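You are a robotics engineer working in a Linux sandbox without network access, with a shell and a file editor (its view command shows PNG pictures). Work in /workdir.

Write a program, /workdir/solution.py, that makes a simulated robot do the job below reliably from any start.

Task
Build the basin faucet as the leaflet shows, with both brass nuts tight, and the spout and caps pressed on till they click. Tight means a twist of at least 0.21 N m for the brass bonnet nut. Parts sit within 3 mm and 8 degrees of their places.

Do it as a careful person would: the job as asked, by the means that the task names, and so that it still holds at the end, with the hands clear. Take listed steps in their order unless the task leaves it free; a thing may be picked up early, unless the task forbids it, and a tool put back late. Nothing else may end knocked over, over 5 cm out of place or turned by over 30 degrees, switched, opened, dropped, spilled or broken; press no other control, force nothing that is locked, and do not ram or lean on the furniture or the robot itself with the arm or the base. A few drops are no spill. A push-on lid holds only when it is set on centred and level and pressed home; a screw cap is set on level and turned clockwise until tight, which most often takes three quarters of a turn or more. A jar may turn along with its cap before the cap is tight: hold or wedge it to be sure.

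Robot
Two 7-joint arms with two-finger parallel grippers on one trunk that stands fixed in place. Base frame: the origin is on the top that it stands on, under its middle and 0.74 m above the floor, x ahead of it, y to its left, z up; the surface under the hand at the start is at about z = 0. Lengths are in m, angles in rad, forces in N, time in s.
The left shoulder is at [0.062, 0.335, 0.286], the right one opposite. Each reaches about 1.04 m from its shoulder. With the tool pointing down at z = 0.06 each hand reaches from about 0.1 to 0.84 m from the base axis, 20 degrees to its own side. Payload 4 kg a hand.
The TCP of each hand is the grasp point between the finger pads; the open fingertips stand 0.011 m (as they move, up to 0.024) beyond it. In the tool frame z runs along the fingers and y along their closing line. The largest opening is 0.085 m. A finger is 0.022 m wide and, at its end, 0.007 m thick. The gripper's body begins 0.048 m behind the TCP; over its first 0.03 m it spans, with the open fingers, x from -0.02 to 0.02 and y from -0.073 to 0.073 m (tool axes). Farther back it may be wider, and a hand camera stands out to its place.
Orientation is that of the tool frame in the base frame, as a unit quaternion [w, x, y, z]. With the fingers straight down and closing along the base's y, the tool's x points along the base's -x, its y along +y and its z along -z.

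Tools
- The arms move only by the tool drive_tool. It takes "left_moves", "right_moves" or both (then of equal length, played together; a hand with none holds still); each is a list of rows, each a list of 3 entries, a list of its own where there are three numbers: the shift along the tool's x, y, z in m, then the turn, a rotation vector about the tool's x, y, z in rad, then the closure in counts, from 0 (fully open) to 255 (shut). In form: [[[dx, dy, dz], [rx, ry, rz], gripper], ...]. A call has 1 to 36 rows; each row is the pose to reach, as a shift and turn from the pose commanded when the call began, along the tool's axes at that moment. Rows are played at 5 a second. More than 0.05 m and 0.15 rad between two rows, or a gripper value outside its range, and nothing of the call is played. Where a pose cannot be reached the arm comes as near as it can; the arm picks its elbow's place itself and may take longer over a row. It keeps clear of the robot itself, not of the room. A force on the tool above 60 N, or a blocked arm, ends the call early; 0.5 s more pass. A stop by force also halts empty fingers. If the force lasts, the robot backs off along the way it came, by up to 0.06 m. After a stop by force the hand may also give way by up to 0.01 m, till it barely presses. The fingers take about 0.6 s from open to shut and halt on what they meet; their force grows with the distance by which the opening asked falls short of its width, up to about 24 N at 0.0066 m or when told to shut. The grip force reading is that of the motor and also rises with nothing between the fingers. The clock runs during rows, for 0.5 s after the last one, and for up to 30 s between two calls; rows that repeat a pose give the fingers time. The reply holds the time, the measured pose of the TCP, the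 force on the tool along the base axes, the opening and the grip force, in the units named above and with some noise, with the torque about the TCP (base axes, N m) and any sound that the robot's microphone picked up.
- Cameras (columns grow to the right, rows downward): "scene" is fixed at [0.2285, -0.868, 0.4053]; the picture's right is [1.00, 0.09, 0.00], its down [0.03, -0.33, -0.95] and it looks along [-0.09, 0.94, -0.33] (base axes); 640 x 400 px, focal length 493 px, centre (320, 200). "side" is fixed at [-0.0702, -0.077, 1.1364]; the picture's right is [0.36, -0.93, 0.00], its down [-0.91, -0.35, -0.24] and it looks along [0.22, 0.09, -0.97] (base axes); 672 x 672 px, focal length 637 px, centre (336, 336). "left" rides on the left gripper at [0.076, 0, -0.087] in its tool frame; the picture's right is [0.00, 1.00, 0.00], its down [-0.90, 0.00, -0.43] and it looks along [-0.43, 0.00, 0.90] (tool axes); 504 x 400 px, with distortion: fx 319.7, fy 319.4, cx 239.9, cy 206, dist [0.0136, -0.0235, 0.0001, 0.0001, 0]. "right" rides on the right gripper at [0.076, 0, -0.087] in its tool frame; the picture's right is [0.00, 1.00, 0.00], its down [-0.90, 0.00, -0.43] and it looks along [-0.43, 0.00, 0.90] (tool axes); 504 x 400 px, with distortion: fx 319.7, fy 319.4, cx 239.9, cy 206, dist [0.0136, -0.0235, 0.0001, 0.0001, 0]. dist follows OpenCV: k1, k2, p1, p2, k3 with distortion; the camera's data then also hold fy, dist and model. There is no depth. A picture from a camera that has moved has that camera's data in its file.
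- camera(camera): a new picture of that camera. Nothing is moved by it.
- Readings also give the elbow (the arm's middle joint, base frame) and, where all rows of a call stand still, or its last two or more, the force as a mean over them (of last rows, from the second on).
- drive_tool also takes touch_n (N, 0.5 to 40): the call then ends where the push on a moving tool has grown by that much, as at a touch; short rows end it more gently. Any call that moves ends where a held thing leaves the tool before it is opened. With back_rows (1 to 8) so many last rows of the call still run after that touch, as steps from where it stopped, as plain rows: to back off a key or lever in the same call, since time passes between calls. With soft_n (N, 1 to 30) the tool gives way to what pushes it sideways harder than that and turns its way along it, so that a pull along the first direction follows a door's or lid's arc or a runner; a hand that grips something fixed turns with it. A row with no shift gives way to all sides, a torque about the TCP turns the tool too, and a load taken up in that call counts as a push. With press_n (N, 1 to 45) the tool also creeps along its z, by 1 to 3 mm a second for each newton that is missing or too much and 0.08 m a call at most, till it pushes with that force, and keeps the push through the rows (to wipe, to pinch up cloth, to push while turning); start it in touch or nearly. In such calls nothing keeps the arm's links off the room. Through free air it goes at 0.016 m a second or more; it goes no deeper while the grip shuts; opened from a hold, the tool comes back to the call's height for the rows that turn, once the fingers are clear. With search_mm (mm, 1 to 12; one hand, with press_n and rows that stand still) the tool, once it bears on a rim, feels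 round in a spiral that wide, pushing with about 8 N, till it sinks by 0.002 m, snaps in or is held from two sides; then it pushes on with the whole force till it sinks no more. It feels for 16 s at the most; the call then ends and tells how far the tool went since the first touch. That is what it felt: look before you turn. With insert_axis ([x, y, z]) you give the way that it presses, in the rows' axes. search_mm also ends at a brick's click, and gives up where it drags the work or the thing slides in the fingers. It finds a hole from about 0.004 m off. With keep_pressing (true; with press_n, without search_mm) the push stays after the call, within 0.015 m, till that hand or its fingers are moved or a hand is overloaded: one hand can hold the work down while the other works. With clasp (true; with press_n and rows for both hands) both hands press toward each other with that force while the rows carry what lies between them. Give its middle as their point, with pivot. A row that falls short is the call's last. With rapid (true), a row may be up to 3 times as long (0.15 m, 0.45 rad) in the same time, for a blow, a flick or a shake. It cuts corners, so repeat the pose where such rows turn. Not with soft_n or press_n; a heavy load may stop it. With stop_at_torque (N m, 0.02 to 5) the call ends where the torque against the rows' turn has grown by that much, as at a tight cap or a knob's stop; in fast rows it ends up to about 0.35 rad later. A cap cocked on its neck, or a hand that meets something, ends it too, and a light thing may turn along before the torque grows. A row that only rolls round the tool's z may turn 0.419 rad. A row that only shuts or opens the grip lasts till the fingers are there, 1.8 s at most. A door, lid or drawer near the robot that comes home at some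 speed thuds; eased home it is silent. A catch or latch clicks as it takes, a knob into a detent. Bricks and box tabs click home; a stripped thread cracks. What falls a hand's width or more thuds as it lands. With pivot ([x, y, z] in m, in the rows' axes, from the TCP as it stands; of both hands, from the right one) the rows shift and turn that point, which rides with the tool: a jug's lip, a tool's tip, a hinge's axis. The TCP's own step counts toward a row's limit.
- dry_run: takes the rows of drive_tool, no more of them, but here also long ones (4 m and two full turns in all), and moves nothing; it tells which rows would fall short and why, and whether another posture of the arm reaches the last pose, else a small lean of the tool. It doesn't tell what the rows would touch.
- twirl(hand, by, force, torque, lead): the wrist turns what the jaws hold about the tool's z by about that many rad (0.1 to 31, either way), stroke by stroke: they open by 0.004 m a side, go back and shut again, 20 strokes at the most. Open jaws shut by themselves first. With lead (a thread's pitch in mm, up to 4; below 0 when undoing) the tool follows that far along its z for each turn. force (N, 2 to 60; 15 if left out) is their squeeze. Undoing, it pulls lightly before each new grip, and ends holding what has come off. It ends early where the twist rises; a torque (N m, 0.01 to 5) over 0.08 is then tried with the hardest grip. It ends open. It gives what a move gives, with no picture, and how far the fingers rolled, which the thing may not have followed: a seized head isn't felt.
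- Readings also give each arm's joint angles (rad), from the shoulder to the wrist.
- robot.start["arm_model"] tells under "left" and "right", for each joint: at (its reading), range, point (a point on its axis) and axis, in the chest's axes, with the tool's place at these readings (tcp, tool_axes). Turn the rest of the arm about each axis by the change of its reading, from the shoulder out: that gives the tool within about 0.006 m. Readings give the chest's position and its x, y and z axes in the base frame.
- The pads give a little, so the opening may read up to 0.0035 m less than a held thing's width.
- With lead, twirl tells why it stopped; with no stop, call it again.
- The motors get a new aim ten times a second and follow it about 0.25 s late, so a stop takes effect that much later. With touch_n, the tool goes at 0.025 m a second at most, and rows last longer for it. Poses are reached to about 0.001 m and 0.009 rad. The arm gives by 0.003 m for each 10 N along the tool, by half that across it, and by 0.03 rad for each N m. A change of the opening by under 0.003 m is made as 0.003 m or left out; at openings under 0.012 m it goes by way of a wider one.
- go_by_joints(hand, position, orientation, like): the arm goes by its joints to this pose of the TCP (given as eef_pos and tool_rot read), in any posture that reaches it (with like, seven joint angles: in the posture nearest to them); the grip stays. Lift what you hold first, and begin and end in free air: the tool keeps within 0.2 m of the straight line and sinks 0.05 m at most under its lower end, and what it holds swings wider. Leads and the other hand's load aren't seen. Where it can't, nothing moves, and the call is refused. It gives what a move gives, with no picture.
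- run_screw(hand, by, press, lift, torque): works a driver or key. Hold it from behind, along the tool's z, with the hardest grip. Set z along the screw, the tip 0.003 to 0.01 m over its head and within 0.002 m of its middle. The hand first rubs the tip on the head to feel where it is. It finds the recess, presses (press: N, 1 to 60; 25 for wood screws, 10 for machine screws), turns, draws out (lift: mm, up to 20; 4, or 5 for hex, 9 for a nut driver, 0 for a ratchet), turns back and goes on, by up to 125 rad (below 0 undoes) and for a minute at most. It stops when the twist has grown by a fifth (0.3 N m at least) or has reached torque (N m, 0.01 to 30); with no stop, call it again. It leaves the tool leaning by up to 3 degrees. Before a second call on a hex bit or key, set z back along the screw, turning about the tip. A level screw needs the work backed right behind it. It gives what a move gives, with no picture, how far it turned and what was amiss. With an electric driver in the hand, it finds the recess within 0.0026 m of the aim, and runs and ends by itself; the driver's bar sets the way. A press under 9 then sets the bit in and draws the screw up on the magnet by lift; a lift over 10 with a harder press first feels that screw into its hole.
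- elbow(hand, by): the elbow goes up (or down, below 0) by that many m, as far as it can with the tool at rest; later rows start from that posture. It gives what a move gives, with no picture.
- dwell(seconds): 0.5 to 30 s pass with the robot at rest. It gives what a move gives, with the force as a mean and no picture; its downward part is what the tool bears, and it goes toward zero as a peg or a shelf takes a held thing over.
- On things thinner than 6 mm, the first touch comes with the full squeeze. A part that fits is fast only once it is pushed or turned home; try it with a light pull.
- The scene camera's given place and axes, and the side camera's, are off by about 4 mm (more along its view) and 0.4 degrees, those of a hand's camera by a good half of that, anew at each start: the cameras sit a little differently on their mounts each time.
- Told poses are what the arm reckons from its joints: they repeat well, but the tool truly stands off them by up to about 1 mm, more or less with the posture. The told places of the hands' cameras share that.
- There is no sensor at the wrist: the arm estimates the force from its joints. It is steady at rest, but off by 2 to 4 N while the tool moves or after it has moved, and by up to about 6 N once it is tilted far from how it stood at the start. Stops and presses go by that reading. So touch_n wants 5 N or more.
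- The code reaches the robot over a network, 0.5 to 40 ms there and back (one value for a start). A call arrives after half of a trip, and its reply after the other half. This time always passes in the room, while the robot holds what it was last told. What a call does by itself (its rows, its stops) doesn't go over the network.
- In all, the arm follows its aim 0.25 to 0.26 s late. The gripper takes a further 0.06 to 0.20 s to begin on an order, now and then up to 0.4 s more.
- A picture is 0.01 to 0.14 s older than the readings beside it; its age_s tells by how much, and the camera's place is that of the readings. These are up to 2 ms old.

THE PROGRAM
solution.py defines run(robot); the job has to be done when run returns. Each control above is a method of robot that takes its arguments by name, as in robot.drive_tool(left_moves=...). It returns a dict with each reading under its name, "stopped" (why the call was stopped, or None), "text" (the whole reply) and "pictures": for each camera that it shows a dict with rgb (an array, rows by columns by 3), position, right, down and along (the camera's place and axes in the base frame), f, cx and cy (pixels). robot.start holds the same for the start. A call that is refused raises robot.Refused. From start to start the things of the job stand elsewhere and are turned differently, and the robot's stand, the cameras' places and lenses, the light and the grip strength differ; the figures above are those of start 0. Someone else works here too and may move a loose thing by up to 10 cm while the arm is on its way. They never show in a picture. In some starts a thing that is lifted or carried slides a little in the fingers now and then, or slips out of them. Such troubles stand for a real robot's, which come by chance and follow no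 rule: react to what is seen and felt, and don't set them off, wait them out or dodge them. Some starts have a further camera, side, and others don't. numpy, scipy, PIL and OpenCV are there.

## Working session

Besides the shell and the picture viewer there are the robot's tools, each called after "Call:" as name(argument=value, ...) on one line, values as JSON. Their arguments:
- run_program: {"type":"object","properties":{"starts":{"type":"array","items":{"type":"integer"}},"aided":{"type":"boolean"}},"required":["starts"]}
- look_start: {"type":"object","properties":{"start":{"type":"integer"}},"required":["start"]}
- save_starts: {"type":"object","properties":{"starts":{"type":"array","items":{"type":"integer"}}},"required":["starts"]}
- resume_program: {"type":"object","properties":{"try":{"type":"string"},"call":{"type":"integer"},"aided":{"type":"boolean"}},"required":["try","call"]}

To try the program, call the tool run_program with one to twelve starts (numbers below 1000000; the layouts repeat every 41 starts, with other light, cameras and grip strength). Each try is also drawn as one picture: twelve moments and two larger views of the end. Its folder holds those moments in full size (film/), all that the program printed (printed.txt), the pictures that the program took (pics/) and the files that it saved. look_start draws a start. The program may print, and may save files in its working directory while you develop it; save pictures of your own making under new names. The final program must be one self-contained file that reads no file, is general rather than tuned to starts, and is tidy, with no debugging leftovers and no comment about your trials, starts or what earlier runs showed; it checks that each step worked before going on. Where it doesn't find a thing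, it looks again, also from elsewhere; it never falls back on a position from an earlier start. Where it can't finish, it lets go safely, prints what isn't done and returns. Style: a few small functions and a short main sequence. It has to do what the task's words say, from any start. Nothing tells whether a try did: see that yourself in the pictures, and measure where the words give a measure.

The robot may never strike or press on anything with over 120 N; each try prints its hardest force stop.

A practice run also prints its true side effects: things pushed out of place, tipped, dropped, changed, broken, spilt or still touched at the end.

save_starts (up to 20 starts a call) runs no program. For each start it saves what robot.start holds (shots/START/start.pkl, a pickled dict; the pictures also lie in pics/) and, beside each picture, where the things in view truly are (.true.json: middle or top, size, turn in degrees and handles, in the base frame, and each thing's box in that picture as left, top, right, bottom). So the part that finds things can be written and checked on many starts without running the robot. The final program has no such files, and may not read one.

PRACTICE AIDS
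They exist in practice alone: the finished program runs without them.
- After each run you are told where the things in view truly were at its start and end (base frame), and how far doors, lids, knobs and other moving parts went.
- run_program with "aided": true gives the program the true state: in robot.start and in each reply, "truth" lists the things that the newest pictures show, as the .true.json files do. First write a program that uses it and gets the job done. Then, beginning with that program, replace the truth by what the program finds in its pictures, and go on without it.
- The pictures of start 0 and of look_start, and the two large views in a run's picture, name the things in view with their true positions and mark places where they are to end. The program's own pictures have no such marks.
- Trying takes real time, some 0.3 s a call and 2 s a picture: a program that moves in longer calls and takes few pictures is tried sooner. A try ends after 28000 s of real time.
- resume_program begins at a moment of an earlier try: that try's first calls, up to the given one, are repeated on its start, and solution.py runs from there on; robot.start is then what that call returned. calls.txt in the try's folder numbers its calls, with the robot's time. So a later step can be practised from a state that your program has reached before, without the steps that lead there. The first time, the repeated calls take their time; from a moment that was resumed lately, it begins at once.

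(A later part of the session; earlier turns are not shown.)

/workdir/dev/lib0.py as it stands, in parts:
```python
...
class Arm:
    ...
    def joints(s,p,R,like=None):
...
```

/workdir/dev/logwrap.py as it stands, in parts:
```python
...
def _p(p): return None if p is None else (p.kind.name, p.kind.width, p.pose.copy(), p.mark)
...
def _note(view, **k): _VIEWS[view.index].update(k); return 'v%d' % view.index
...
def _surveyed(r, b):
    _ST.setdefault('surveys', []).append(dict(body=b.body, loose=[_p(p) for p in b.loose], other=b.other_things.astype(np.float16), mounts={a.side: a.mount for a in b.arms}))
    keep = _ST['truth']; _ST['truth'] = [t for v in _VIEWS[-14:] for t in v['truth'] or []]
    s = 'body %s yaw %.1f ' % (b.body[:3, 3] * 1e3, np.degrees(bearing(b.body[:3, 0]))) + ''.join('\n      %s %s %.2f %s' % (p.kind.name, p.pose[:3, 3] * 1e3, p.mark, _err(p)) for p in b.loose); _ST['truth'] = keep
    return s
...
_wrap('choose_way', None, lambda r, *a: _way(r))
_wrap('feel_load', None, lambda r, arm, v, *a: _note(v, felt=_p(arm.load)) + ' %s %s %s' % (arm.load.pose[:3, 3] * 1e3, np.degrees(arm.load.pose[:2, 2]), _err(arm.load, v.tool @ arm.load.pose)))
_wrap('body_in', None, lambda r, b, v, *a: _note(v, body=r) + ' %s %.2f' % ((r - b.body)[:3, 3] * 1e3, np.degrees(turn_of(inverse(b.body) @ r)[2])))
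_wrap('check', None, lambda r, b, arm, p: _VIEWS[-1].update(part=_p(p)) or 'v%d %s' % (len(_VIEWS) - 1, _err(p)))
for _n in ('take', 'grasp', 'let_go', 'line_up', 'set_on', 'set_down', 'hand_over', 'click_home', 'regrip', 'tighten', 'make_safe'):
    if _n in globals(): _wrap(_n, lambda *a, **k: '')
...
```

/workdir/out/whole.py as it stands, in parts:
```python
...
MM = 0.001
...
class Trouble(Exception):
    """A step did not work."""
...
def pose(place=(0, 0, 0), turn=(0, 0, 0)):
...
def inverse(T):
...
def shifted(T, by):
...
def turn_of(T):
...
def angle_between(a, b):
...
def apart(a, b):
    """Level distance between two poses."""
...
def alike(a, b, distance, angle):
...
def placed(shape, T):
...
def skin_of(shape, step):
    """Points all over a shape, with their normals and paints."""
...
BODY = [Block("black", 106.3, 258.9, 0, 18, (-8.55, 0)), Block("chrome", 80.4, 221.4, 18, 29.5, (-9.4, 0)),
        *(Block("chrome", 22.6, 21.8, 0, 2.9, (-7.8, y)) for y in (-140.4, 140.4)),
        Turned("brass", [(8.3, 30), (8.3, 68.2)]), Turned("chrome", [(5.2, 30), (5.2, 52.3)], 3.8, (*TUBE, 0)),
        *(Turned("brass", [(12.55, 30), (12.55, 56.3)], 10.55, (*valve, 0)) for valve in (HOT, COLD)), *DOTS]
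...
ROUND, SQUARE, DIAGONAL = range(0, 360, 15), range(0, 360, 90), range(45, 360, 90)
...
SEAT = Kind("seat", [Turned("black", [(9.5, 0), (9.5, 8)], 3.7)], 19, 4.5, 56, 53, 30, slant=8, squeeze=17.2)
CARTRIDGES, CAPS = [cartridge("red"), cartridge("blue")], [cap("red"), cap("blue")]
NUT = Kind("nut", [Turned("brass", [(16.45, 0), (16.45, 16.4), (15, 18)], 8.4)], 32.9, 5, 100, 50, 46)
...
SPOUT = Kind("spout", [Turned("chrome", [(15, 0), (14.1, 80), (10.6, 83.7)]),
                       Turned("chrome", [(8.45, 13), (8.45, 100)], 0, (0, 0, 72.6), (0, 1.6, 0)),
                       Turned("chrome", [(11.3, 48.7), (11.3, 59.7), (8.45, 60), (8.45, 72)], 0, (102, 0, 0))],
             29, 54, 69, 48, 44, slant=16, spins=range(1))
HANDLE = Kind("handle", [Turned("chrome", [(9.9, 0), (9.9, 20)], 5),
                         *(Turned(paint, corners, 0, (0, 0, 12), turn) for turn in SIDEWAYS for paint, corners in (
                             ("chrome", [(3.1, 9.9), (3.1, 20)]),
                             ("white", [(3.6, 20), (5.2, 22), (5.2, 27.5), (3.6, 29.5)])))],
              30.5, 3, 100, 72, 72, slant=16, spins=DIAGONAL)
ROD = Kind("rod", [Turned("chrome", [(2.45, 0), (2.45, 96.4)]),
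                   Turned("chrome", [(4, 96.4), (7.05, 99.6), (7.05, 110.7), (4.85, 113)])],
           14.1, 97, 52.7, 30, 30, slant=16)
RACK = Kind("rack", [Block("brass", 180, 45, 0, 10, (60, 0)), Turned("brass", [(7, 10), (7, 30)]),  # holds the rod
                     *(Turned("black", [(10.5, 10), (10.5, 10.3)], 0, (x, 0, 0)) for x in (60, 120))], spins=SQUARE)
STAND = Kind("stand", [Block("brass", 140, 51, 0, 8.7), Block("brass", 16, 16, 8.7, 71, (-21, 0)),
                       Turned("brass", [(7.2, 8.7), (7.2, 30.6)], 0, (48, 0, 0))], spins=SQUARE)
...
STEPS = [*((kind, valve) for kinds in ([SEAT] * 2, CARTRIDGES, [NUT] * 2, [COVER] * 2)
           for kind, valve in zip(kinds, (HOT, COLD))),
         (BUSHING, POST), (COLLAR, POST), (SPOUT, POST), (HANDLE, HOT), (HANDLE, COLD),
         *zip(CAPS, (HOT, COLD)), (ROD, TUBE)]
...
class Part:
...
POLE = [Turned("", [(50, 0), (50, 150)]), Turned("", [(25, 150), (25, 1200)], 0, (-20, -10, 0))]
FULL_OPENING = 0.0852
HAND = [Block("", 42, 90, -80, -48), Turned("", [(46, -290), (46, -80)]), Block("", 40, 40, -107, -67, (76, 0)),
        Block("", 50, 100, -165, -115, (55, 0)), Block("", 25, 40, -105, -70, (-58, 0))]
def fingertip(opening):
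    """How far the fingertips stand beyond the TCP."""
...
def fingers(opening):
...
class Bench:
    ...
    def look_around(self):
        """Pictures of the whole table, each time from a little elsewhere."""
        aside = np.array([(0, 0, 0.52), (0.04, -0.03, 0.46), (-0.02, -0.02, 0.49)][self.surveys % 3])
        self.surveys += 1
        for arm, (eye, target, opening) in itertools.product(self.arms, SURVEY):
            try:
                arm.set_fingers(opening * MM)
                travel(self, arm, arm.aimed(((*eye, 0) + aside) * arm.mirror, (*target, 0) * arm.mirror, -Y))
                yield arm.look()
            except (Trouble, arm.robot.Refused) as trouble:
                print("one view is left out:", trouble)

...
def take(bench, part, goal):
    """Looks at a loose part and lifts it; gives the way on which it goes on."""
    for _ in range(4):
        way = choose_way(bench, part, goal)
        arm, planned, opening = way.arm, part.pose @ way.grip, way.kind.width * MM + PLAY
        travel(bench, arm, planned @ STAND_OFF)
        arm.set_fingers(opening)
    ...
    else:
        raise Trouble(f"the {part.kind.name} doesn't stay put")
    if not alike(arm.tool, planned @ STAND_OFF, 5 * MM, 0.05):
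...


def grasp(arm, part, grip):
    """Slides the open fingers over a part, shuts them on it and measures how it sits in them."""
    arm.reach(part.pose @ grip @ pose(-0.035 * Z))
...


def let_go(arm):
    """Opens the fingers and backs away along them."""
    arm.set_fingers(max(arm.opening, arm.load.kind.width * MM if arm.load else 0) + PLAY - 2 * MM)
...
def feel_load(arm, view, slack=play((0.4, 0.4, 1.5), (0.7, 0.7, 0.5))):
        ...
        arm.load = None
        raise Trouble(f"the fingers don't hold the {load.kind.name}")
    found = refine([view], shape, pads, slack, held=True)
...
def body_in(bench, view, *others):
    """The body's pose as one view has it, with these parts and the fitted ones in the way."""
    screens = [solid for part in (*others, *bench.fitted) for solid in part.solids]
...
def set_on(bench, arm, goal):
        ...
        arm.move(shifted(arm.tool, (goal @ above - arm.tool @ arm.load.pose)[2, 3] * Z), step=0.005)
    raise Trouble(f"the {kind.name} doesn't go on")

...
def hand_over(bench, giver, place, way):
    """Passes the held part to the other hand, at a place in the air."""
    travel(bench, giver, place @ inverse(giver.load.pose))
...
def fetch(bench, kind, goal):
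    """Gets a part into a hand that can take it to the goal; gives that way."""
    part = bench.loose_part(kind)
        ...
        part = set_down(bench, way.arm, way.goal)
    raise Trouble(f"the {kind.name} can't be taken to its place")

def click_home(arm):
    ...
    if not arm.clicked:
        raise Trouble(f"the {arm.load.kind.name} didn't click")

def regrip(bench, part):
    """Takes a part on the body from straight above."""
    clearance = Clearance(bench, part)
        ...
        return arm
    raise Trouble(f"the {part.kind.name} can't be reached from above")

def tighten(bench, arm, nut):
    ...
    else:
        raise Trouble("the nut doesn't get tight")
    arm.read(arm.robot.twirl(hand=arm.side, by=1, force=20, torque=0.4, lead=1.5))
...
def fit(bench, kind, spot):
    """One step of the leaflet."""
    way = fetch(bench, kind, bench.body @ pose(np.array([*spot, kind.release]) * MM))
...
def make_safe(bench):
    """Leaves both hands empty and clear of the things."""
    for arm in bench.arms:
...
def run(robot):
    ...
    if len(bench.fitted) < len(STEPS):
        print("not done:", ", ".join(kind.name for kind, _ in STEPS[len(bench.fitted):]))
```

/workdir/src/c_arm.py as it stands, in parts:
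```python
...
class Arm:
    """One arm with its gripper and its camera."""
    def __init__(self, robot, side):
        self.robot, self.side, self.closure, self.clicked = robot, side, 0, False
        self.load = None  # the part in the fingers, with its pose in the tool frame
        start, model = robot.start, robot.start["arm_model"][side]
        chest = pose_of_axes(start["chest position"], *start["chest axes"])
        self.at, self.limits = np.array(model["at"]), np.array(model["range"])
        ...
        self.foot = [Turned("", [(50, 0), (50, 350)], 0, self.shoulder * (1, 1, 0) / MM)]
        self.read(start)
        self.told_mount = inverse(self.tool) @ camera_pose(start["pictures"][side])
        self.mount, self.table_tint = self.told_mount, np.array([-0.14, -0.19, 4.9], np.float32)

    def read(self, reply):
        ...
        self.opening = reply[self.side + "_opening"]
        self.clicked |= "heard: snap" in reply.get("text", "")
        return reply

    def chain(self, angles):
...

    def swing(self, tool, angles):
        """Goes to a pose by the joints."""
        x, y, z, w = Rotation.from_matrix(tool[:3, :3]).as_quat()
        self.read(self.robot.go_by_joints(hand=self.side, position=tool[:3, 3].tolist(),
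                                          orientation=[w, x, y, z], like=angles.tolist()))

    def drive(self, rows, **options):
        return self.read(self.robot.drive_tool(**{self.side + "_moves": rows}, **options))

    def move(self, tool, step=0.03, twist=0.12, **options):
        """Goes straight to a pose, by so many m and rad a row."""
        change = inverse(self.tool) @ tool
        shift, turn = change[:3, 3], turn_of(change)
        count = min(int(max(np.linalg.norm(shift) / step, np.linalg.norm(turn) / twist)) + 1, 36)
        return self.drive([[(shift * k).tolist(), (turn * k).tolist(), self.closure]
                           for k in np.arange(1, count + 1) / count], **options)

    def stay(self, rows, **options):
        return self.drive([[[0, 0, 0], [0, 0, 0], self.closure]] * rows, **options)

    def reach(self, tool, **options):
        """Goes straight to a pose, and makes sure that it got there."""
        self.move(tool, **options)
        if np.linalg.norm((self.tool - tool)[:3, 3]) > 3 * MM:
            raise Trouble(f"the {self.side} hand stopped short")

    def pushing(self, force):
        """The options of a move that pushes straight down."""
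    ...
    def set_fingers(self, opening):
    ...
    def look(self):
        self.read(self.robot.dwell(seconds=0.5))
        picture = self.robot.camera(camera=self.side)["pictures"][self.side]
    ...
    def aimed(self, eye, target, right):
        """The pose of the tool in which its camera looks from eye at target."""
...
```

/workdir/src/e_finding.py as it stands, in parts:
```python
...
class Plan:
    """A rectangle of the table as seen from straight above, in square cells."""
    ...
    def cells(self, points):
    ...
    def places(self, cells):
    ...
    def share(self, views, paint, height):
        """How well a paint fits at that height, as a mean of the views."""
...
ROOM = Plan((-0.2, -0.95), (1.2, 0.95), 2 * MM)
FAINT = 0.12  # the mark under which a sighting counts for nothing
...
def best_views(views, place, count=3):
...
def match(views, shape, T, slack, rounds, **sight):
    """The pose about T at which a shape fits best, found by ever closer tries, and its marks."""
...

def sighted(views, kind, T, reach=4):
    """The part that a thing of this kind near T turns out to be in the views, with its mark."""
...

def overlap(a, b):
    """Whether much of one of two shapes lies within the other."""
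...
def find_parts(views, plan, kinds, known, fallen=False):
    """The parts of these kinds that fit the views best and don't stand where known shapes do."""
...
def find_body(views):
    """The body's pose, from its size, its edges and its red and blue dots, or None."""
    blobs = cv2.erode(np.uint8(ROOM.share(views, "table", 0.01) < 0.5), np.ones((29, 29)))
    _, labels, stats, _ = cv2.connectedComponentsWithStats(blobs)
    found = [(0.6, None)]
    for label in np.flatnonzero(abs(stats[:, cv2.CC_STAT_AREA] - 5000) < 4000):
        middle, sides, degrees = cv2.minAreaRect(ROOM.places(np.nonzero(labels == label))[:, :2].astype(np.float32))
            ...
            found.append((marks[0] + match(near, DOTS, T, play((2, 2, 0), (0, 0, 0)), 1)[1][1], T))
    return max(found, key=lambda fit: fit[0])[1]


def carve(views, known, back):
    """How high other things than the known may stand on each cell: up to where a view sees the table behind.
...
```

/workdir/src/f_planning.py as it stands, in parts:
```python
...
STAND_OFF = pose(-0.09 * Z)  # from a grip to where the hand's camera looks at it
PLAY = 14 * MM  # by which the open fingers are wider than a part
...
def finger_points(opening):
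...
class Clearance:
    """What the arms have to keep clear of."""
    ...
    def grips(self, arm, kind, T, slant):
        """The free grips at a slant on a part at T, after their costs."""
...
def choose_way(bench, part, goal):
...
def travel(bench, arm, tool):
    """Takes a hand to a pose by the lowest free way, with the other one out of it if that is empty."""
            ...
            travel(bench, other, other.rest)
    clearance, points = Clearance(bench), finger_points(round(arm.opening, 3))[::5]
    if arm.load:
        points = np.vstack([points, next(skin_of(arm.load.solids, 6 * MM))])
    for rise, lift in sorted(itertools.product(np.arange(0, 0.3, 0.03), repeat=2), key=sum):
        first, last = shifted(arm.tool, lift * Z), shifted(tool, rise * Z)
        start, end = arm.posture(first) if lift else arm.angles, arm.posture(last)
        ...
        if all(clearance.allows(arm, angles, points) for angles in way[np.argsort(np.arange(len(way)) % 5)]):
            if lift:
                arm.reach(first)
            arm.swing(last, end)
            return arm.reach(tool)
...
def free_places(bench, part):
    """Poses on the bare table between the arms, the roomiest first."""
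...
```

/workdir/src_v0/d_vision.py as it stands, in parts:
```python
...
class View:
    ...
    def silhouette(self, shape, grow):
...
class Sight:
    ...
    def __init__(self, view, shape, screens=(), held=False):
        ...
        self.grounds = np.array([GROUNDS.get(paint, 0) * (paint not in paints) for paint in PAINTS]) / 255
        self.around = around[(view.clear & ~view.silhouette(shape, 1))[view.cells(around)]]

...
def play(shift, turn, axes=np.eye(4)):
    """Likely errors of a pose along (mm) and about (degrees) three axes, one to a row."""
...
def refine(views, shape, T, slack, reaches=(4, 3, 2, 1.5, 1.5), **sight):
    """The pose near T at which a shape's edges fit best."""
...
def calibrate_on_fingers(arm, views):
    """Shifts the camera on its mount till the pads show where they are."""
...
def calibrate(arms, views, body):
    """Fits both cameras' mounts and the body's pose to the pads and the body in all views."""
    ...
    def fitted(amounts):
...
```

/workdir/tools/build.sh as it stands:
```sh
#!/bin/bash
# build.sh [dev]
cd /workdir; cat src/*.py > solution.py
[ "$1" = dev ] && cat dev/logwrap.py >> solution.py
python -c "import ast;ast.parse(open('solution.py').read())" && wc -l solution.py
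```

```bash
cd /workdir && cp -r src src_v1 && python - <<'E'
import re
def sub(f,a,b):
    s=open(f).read(); assert s.count(a)==1,(f,a,s.count(a)); open(f,'w').write(s.replace(a,b))
f='src/c_arm.py'
sub(f,'''        self.load = None  # the part in the fingers, with its pose in the tool frame
''','''        self.load = None  # the part in the fingers, with its pose in the tool frame
        self.engaged = None  # the pose of the part that the fingers last went for, till they let go
''')
sub(f,'''        self.read(start)
''','''        self.read(start)
        self.aim = self.tool  # the pose last commanded
''')
sub(f,'''        self.clicked |= "heard: snap" in reply.get("text", "")
        return reply
''','''
    def call(self, control, aim=None, **arguments):
        """Calls a control that commands the aim, or else an unknown pose; gives why it stopped, if it did."""
        reply = control(**arguments)
        self.read(reply)
        stopped = reply["stopped"] or ""
        self.aim = self.tool if stopped or aim is None else aim
        self.clicked |= "heard: snap" in reply["text"]
        if self.load and "left the tool" in stopped:
            raise Trouble(f"the {self.load.kind.name} slipped")
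        return stopped

    def expect(self, tool):
        if not alike(self.tool, tool, 3.5 * MM, 0.05):
            raise Trouble(f"the {self.side} hand stopped short")
''')
s=open(f).read(); a=s.index('    def swing('); b=s.index('    def pushing(')
s=s[:a]+'''    def swing(self, tool, angles):
        """Goes to a pose by the joints."""
        x, y, z, w = Rotation.from_matrix(tool[:3, :3]).as_quat()
        self.call(self.robot.go_by_joints, tool, hand=self.side, position=tool[:3, 3].tolist(),
                  orientation=[w, x, y, z], like=angles.tolist())
        self.expect(tool)

    def move(self, tool, step=0.03, rows=1, **options):
        """Goes straight toward a pose, by so many m a row."""
        change = inverse(self.aim) @ tool
        shift, turn = change[:3, 3], turn_of(change)
        count = min(int(max(np.linalg.norm(shift) / step, np.linalg.norm(turn) / 0.12)) + rows, 36)
        moves = [[(shift * k).tolist(), (turn * k).tolist(), self.closure] for k in np.arange(1, count + 1) / count]
        return self.call(self.robot.drive_tool, None if "press_n" in options else tool,
                         **{self.side + "_moves": moves}, **options)

    def stay(self, rows, **options):
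        return self.move(self.aim, rows=rows, **options)

    def reach(self, tool, **options):
        """Goes straight to a pose, and makes sure that it got there."""
        if not alike(self.aim, tool, 0.05 * MM, 0.001):
            self.move(tool, **options)
        self.expect(tool)

'''+s[b:]
s=s.replace("self.read(self.robot.dwell(seconds=0.5))","self.call(self.robot.dwell, self.aim, seconds=0.5)")
open(f,'w').write(s)

f='src/d_vision.py'
sub(f,"self.around = around[(view.clear & ~view.silhouette(shape, 1))[view.cells(around)]]","self.around = around[(view.clear & ~view.silhouette(shape, 1))[view.cells(around)] & (not held)]")

f='src/e_finding.py'
s=open(f).read(); a=s.index('def sighted('); b=s.index('def overlap(')
s=s[:a]+'''def rating(views, shape, T, **sight):
    return match(views, shape, T, np.eye(6), 0, **sight)[1]


def sighted(views, kind, T):
    """The part that a thing of this kind near T turns out to be in the views, with its mark."""
    views, lying = best_views(views, T[:3, 3]), int(T[2, 2] < 0.95)
    shape = kind.shape[1:] if kind is ROD and not lying else kind.shape  # of the upright rod, only the knob shows well
    spin = 7 * (lying or kind in (HANDLE, RACK, STAND))
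    T = match(views, shape, T, play((4, 4, 5 * lying), (8 * lying, 8 * lying, spin)), 3 + 2 * lying)[0]
    T = refine(views, shape, T, play((1, 1, lying), (lying, lying, spin / 4)), (2, 1.5))
    if kind in CARTRIDGES:
        T = max((T @ pose(turn=angle * Z) for angle in np.radians(range(-42, 43, 6))), key=lambda T: rating(views, shape, T)[0])
    edges, paints, around = rating(views, shape, T)
    return Part(kind, T, (edges + 0.3) * paints * around ** 2)


'''+s[b:]
open(f,'w').write(s)
E
cat > src/g_bench.py <<'E'


# ---------------------------------------------------------------- what is known of the table

SURVEY = [((0.38, 0.27), (0.16, 0.48), 85), ((0.45, 0.27), (0.45, 0.52), 85), ((0.57, 0.22), (0.70, 0.28), 85),
          ((0.57, 0.05), (0.78, 0.03), 85), ((0.53, 0.17), (0.42, 0.20), 45), ((0.38, 0.10), (0.22, 0.10), 85),
          ((0.36, 0.19), (0.20, 0.22), 20)]  # eye, target and opening (mm), for the left arm


class Bench:
    """The arms, the body, the loose and the fitted parts, and the heights of all other things."""

    def __init__(self, robot):
        self.arms = [Arm(robot, side) for side in ("left", "right")]
        self.body, self.loose, self.fitted = None, [], []
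        self.other_things, self.surveys = np.zeros(ROOM.size, np.float32), 0

    def fixed(self):
        body = [] if self.body is None else [placed(BODY, self.body)]
        return [POLE, *(arm.foot for arm in self.arms), *body, *(part.solids for part in self.fitted)]

    def shapes(self, without=None):
        return self.fixed() + [part.solids for part in self.loose if part is not without]

    def look_from(self, stations):
        """Pictures from those stations (arm, pose and opening) that can be reached."""
        for arm, tool, opening in stations:
            with contextlib.suppress(Trouble, arm.robot.Refused):
                travel(self, arm, tool)
                arm.set_fingers(opening)
                yield arm.look()

    def over_the_table(self):
        """Stations that show the whole table, each time from a little elsewhere."""
        aside = np.array([(0, 0, 0.52), (0.04, -0.03, 0.46), (-0.02, -0.02, 0.49)][self.surveys % 3])
        self.surveys += 1
        return [(arm, arm.aimed(((*eye, 0) + aside) * arm.mirror, (*target, 0) * arm.mirror, -Y), opening * MM)
                for arm, (eye, target, opening) in itertools.product(self.arms, SURVEY)]

    @staticmethod
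    def around(arm, place, slant=0.0):
        """Stations that show a place closely from four sides."""
        return [(arm, pose(place, spin * Z) @ pose(turn=(np.pi + slant) * Y) @ pose(-0.13 * Z), FULL_OPENING)
                for spin in np.radians([-135, -45, 45, 135])]

    def locate_body(self, views):
        """Finds the body, and the true places of the cameras on the hands; gives the closer views taken for it."""
        for arm in self.arms:
            calibrate_on_fingers(arm, [view for view in views if view.arm is arm])
        self.body = calibrate(self.arms, views, find_body(views))
        self.other_things = carve(views, self.shapes(), -self.body[:3, 0])
        closer = [view for arm in self.arms[::-1] for view in self.look_from(self.around(arm, self.body[:3, 3] + 0.05 * Z))]
        for _ in range(2):
            self.body = calibrate(self.arms, views + closer, self.body)
        return closer

    def survey(self):
        """Finds the body, if need be, and all that is still loose."""
        views = list(self.look_from(self.over_the_table()))
        if self.body is None:
            views += self.locate_body(views)
        table = ROOM.places(np.nonzero(cv2.erode(ROOM.share(views, "table", 0), np.ones((15, 15))) > 0.5))
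        plan = Plan(table.min(axis=0) - 0.03, table.max(axis=0) + 0.03, 3 * MM)
        wanted = [kind for kind, _ in STEPS[len(self.fitted):]]
        self.loose = find_parts(views, plan, [RACK, STAND, *(kind for kind in wanted if kind is not ROD)], self.fixed())
        rods = [sighted(views, ROD, part.pose @ pose(5 * MM * Z)) for part in self.loose if part.kind is RACK]
        self.loose += [rod for rod in rods if rod.mark > FAINT]
        for part in self.loose:
            if part.kind in wanted:
                wanted.remove(part.kind)
        self.loose += find_parts(views, plan, wanted, self.shapes(), fallen=True)
        self.other_things = carve(views, self.shapes(), -self.body[:3, 0])

    def loose_part(self, kind):
        """The best seen loose part of a kind."""
        parts = [part for part in self.loose if part.kind is kind]
        if not parts:
            raise Trouble(f"no {kind.name} is seen")
        return max(parts, key=lambda part: part.mark)

    def review(self, part, views):
        """Measures a loose part in close views, and seeks it there if it was moved."""
        seen = sighted(views, part.kind, part.pose)
        if seen.mark < max(FAINT, part.mark / 2) and part.kind is not ROD:
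            plan = Plan(part.pose[:3, 3] - 0.2, part.pose[:3, 3] + 0.2, 2 * MM)
            seen = max([seen, *(found for fallen in (False, True) for found in find_parts(
                views[-1:], plan, [part.kind], self.shapes(part), fallen))], key=lambda found: found.mark)
        if seen.mark < max(FAINT, part.mark / 3):
            raise Trouble(f"the {part.kind.name} is no longer where it was")
        part.pose = seen.pose
E
cat > src/h_job.py <<'E'


# ---------------------------------------------------------------- handling parts

def inspect(bench, part):
    """Measures a part that lies on its side from several sides; gives those views."""
    middle = next(skin_of(part.solids, 5 * MM)).mean(axis=0)
    arm = min(bench.arms, key=lambda arm: abs(np.linalg.norm((middle - arm.shoulder)[:2]) - 0.45))
    views = list(bench.look_from(bench.around(arm, middle + 0.02 * Z)))
    if views:
        bench.review(part, views)
    return views


def take(bench, part, goal):
    """Looks at a loose part and lifts it; gives the way on which it goes on."""
    for _ in range(4):
        views = inspect(bench, part) if part.pose[2, 2] < 0.95 else []
        way = choose_way(bench, part, goal)
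        arm, planned, opening = way.arm, part.pose @ way.grip, way.kind.width * MM + PLAY
        travel(bench, arm, planned @ STAND_OFF)
        arm.set_fingers(opening)
        bench.review(part, [*views, arm.look()])
        tool = part.pose @ way.grip
        if alike(tool, planned, 8 * MM, 0.2) and Clearance(bench, part).cost(arm, tool, opening) < np.inf:
            break
    else:
        raise Trouble(f"the {part.kind.name} doesn't stay put")
    grasp(arm, Part(way.kind, part.pose), way.grip)
    bench.loose.remove(part)
    arm.reach(shifted(arm.aim, 0.04 * Z), step=0.01)
    return way


def grasp(arm, part, grip):
    """Slides the open fingers over a part, shuts them on it and measures how it sits in them."""
    arm.engaged = part.pose
    arm.reach(part.pose @ grip @ pose(-0.035 * Z))
    arm.reach(part.pose @ grip, step=0.005, touch_n=8)
    arm.set_fingers(part.kind.squeeze * MM)
    arm.load = Part(part.kind, inverse(arm.tool) @ part.pose)
    arm.load.pose[1, 3] = inverse(grip)[1, 3]
    feel_load(arm, arm.look(), play((2, 0.2, 0.2), (0.3, 1, 2), arm.tool), gain=-1)


def let_go(arm):
    """Opens the fingers and backs away along them."""
    arm.load = None
    arm.set_fingers(arm.opening + PLAY - 2 * MM)
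    arm.move(arm.aim @ pose(-0.03 * Z), step=0.01)
    arm.move(arm.aim @ pose(-0.06 * Z))
    arm.engaged = None


def feel_load(arm, view, slack=None, gain=0.06, screens=()):
    """Makes sure that the part is in the fingers, and measures it anew if it fits better by gain elsewhere."""
    load, pads = arm.load, view.tool @ pose((fingertip(arm.opening) - 6 * MM) * Z)
    shape, sight = placed(load.kind.shape, inverse(pads) @ view.tool @ load.pose), {"held": True, "screens": screens}
    slack = play((0.8, 0.2, 2.5), (0.5, 3, 1), view.tool) if slack is None else slack
    found = refine([view], shape, match([view], shape, pads, slack, 4, **sight)[0], slack / 2, (2, 1.5, 1.5), **sight)
    before, after = (rating([view], shape, T, **sight) for T in (pads, found))
    if abs(arm.opening / MM - load.kind.width) > 2.5 or after[0] < 0.1 or after[1] < 0.15:
        arm.load = None
        raise Trouble(f"the fingers don't hold the {load.kind.name}")
    if (after - before).sum() > gain:
        load.pose = inverse(view.tool) @ found @ inverse(pads) @ view.tool @ load.pose


def body_in(bench, view, *others):
    """The body's pose as one view has it, with these parts and the fitted ones in the way."""
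    screens = [solid for part in (*others, *bench.fitted) for solid in part.solids]
    return refine([view], BODY, bench.body, play((1.5, 1.5, 0.5), (0.1, 0.1, 0.3)), screens=screens)


def line_up(bench, arm, goal):
    """Brings the held part right over its goal, by what the camera sees of both; gives the goal as seen."""
    kind = arm.load.kind
    rise = (kind.entry - kind.release) * MM
    travel(bench, arm, shifted(goal, (rise + 9 * MM) * Z) @ inverse(arm.load.pose))
    for look in range(4):
        view = arm.look()
        feel_load(arm, view)
        seen = body_in(bench, view, Part(kind, view.tool @ arm.load.pose)) @ inverse(bench.body) @ goal
        arm.move(shifted(seen, (rise + 3 * MM) * Z) @ inverse(arm.load.pose), step=0.004)
        if look and apart(view.tool @ arm.load.pose, seen) < 0.7 * MM:
            break
    return seen


def lower(arm, goal):
    """Lowers the held part as far as it goes without force; tells whether that is down to the goal."""
    arm.move(shifted(arm.aim, (goal - arm.aim @ arm.load.pose)[2, 3] * Z), step=0.003, touch_n=6)
    return (arm.tool @ arm.load.pose - goal)[2, 3] < (6 if arm.load.kind in CAPS else 2) * MM


def set_on(bench, arm, goal):
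    """Sets the held part on the body; gives the pose in which it went on."""
    kind = arm.load.kind
    for _ in range(4):
        seen = line_up(bench, arm, goal)
        down = lower(arm, seen)
        if kind is SEAT:
            feel_load(arm, arm.look(), screens=placed(BODY, bench.body))
            down = alike(arm.tool @ arm.load.pose, seen, 2 * MM, 0.12)
        elif not down:
            arm.stay(1, search_mm=3, **arm.pushing(9))
            down = lower(arm, seen)
        if down:
            return goal
        draw_out(arm)
        if kind in CARTRIDGES:  # its lugs may lie across the notches
            goal = min((goal @ pose(turn=turn * Z) for turn in (-np.pi / 2, np.pi / 2)),
                       key=lambda T: Clearance(bench).cost(arm, T @ inverse(arm.load.pose), arm.opening))
    raise Trouble(f"the {kind.name} doesn't go on")


def draw_out(arm):
    """Lifts the held part clear of where it goes in."""
    arm.move(shifted(arm.aim, max((arm.load.kind.entry + 9) * MM - (arm.aim @ arm.load.pose)[2, 3], 0) * Z), step=0.005)


def set_down(bench, arm, goal):
    """Puts the held part on the table."""
    part = Part(arm.load.kind, goal, 0.4)
    travel(bench, arm, shifted(goal, 0.025 * Z) @ inverse(arm.load.pose))
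    feel_load(arm, arm.look())
    arm.move(shifted(goal, 0.01 * Z) @ inverse(arm.load.pose), step=0.005, touch_n=8)
    arm.move(shifted(goal, -0.5 * MM * Z) @ inverse(arm.load.pose), step=0.002, touch_n=5)
    let_go(arm)
    bench.loose.append(part)
    return part


def hand_over(bench, giver, place, way):
    """Passes the held part to the other hand, at a place in the air."""
    travel(bench, giver, place @ inverse(giver.load.pose))
    near = giver.look()
    feel_load(giver, near)
    place = giver.tool @ giver.load.pose
    travel(bench, way.arm, place @ way.grip @ STAND_OFF)
    way.arm.set_fingers(way.kind.width * MM + PLAY)
    screens = placed(HAND + fingers(giver.opening), giver.tool)
    place = refine([near, way.arm.look()], way.kind.shape, place, play((1.5,) * 3, (2,) * 3), screens=screens)
    grasp(way.arm, Part(way.kind, place), way.grip)
    let_go(giver)
    travel(bench, giver, giver.rest)


def fetch(bench, kind, goal):
    """Gets a part into a hand that can take it to the goal; gives that way."""
    part = bench.loose_part(kind)
    for _ in range(3):
        way = take(bench, part, goal)
        if way.then is None:
            return way
        if way.goal[2, 3] > 0.1:
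            hand_over(bench, way.arm, way.goal, way.then)
            return way.then
        part = set_down(bench, way.arm, way.goal)
    raise Trouble(f"the {kind.name} can't be taken to its place")


def click_home(arm):
    for force in (10, 15, 20, 25):
        if not arm.clicked:
            arm.stay(6, **arm.pushing(force))
    if not arm.clicked:
        raise Trouble(f"the {arm.load.kind.name} didn't click")


def regrip(bench, part):
    """Takes a part on the body from straight above."""
    clearance = Clearance(bench, part)
    for _, arm, grip in cheapest((cost, arm, grip) for arm in bench.arms for cost, grip in clearance.grips(arm, part.kind, part.pose, 0)):
        travel(bench, arm, part.pose @ grip @ STAND_OFF)
        arm.set_fingers(part.kind.width * MM + PLAY)
        grasp(arm, Part(part.kind, body_in(bench, arm.look(), part) @ inverse(bench.body) @ part.pose), grip)
        return arm
    raise Trouble(f"the {part.kind.name} can't be reached from above")


def tighten(bench, arm, nut):
    if angle_between(arm.tool[:3, 2], -Z) > 0.05:
        let_go(arm)
        arm = regrip(bench, nut)
    arm.load = None
    twirl = functools.partial(arm.call, arm.robot.twirl, hand=arm.side, force=20, lead=1.5)
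    if not any("torque" in twirl(by=30, torque=0.3) for _ in range(4)):
        raise Trouble("the nut doesn't get tight")
    twirl(by=1, torque=0.4)
    return arm


def fit(bench, kind, spot):
    """One step of the leaflet."""
    way = fetch(bench, kind, bench.body @ pose(np.array([*spot, kind.release]) * MM))
    arm, way.arm.clicked = way.arm, False
    part = Part(kind, set_on(bench, arm, way.goal))
    if kind is NUT:
        arm = tighten(bench, arm, part)
    elif kind in (SPOUT, *CAPS):
        click_home(arm)
    let_go(arm)
    part.pose = shifted(part.pose, (kind.home - kind.release) * MM * Z)
    check(bench, arm, part)
    bench.fitted.append(part)


def check(bench, arm, part):
    arm.look()


def put_away(bench, arm):
    """Puts the held part back where it was, or else on a free place."""
    draw_out(arm)
    feel_load(arm, arm.look())
    clearance, yaws = Clearance(bench), np.radians(SQUARE)
    for goal in [arm.engaged, *(place @ pose(turn=yaw * Z) for place in free_places(bench, None) for yaw in yaws)]:
        if goal[2, 3] < 0.025 and clearance.cost(arm, goal @ inverse(arm.load.pose), arm.opening + PLAY) < np.inf:
            return set_down(bench, arm, goal)


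def free_hands(bench):
    """Leaves both hands empty and clear of the things."""
    for arm in sorted(bench.arms, key=lambda arm: arm.load is not None):
        for step in (lambda: arm.load and put_away(bench, arm), lambda: arm.engaged is not None and let_go(arm)):
            with contextlib.suppress(Trouble, arm.robot.Refused):
                step()


def run(robot):
    bench, troubles = Bench(robot), 0
    while len(bench.fitted) < len(STEPS) and troubles < 5:
        try:
            bench.survey()
            for kind, spot in STEPS[len(bench.fitted):]:
                fit(bench, kind, spot)
                troubles = 0
        except (Trouble, robot.Refused) as trouble:
            print("trouble:", trouble)
            troubles += 1
            free_hands(bench)
    for arm in bench.arms:
        with contextlib.suppress(Trouble, robot.Refused):
            travel(bench, arm, arm.rest)
    if len(bench.fitted) < len(STEPS):
        print("not done:", ", ".join(kind.name for kind, _ in STEPS[len(bench.fitted):]))
E
python - <<'E'
def sub(f,a,b):
    s=open(f).read(); assert s.count(a)==1,(f,a,s.count(a)); open(f,'w').write(s.replace(a,b))
f='/workdir/src/e_finding.py'
sub(f,'''    """The body's pose, from its size, its edges and its red and blue dots, or None."""''','''    """The body's pose, from its size, its edges and its red and blue dots."""''')
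sub(f,"    found = [(0.6, None)]\n","    found = []\n")
sub(f,"    return max(found, key=lambda fit: fit[0])[1]\n",'''    if not any(mark > 0.6 for mark, _ in found):
        raise Trouble("the faucet's body isn't seen")
    return max(found, key=lambda fit: fit[0])[1]
''')
f='/workdir/src/f_planning.py'
sub(f,"        first, last = shifted(arm.tool, lift * Z), shifted(tool, rise * Z)","        first, last = shifted(arm.aim, lift * Z), shifted(tool, rise * Z)")
sub(f,'''            if lift:
                arm.reach(first)
''','''            arm.reach(first)
''')
sub(f,'''    clearance, points = Clearance(bench), finger_points(round(arm.opening, 3))[::5]
''','''    if alike(arm.aim, tool, 5 * MM, 0.05):
        return arm.reach(tool)
    clearance, points = Clearance(bench), finger_points(round(arm.opening, 3))[::5]
''')
f='/workdir/dev/logwrap.py'
sub(f,"lambda r, arm, v, *a: _note(v, felt=_p(arm.load))","lambda r, arm, v, *a, **k: _note(v, felt=_p(arm.load))")
sub(f,"'make_safe')","'free_hands', 'put_away', 'inspect')")
sub(f,"_VIEWS[-14:]","_VIEWS[-22:]")
E
grep -n "LINK_RING\|def allows" src/*.py; tools/build.sh dev
```

```text
src/f_planning.py:8:LINK_RING = 0.045 * np.vstack([np.eye(3), -np.eye(3)])
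src/f_planning.py:37:    def allows(self, arm, angles, wide_points=np.empty((0, 3))):
src/f_planning.py:40:        links = (np.linspace(joints[3], joints[5], 9)[:, None] + LINK_RING).reshape(-1, 3)
1399 solution.py
```

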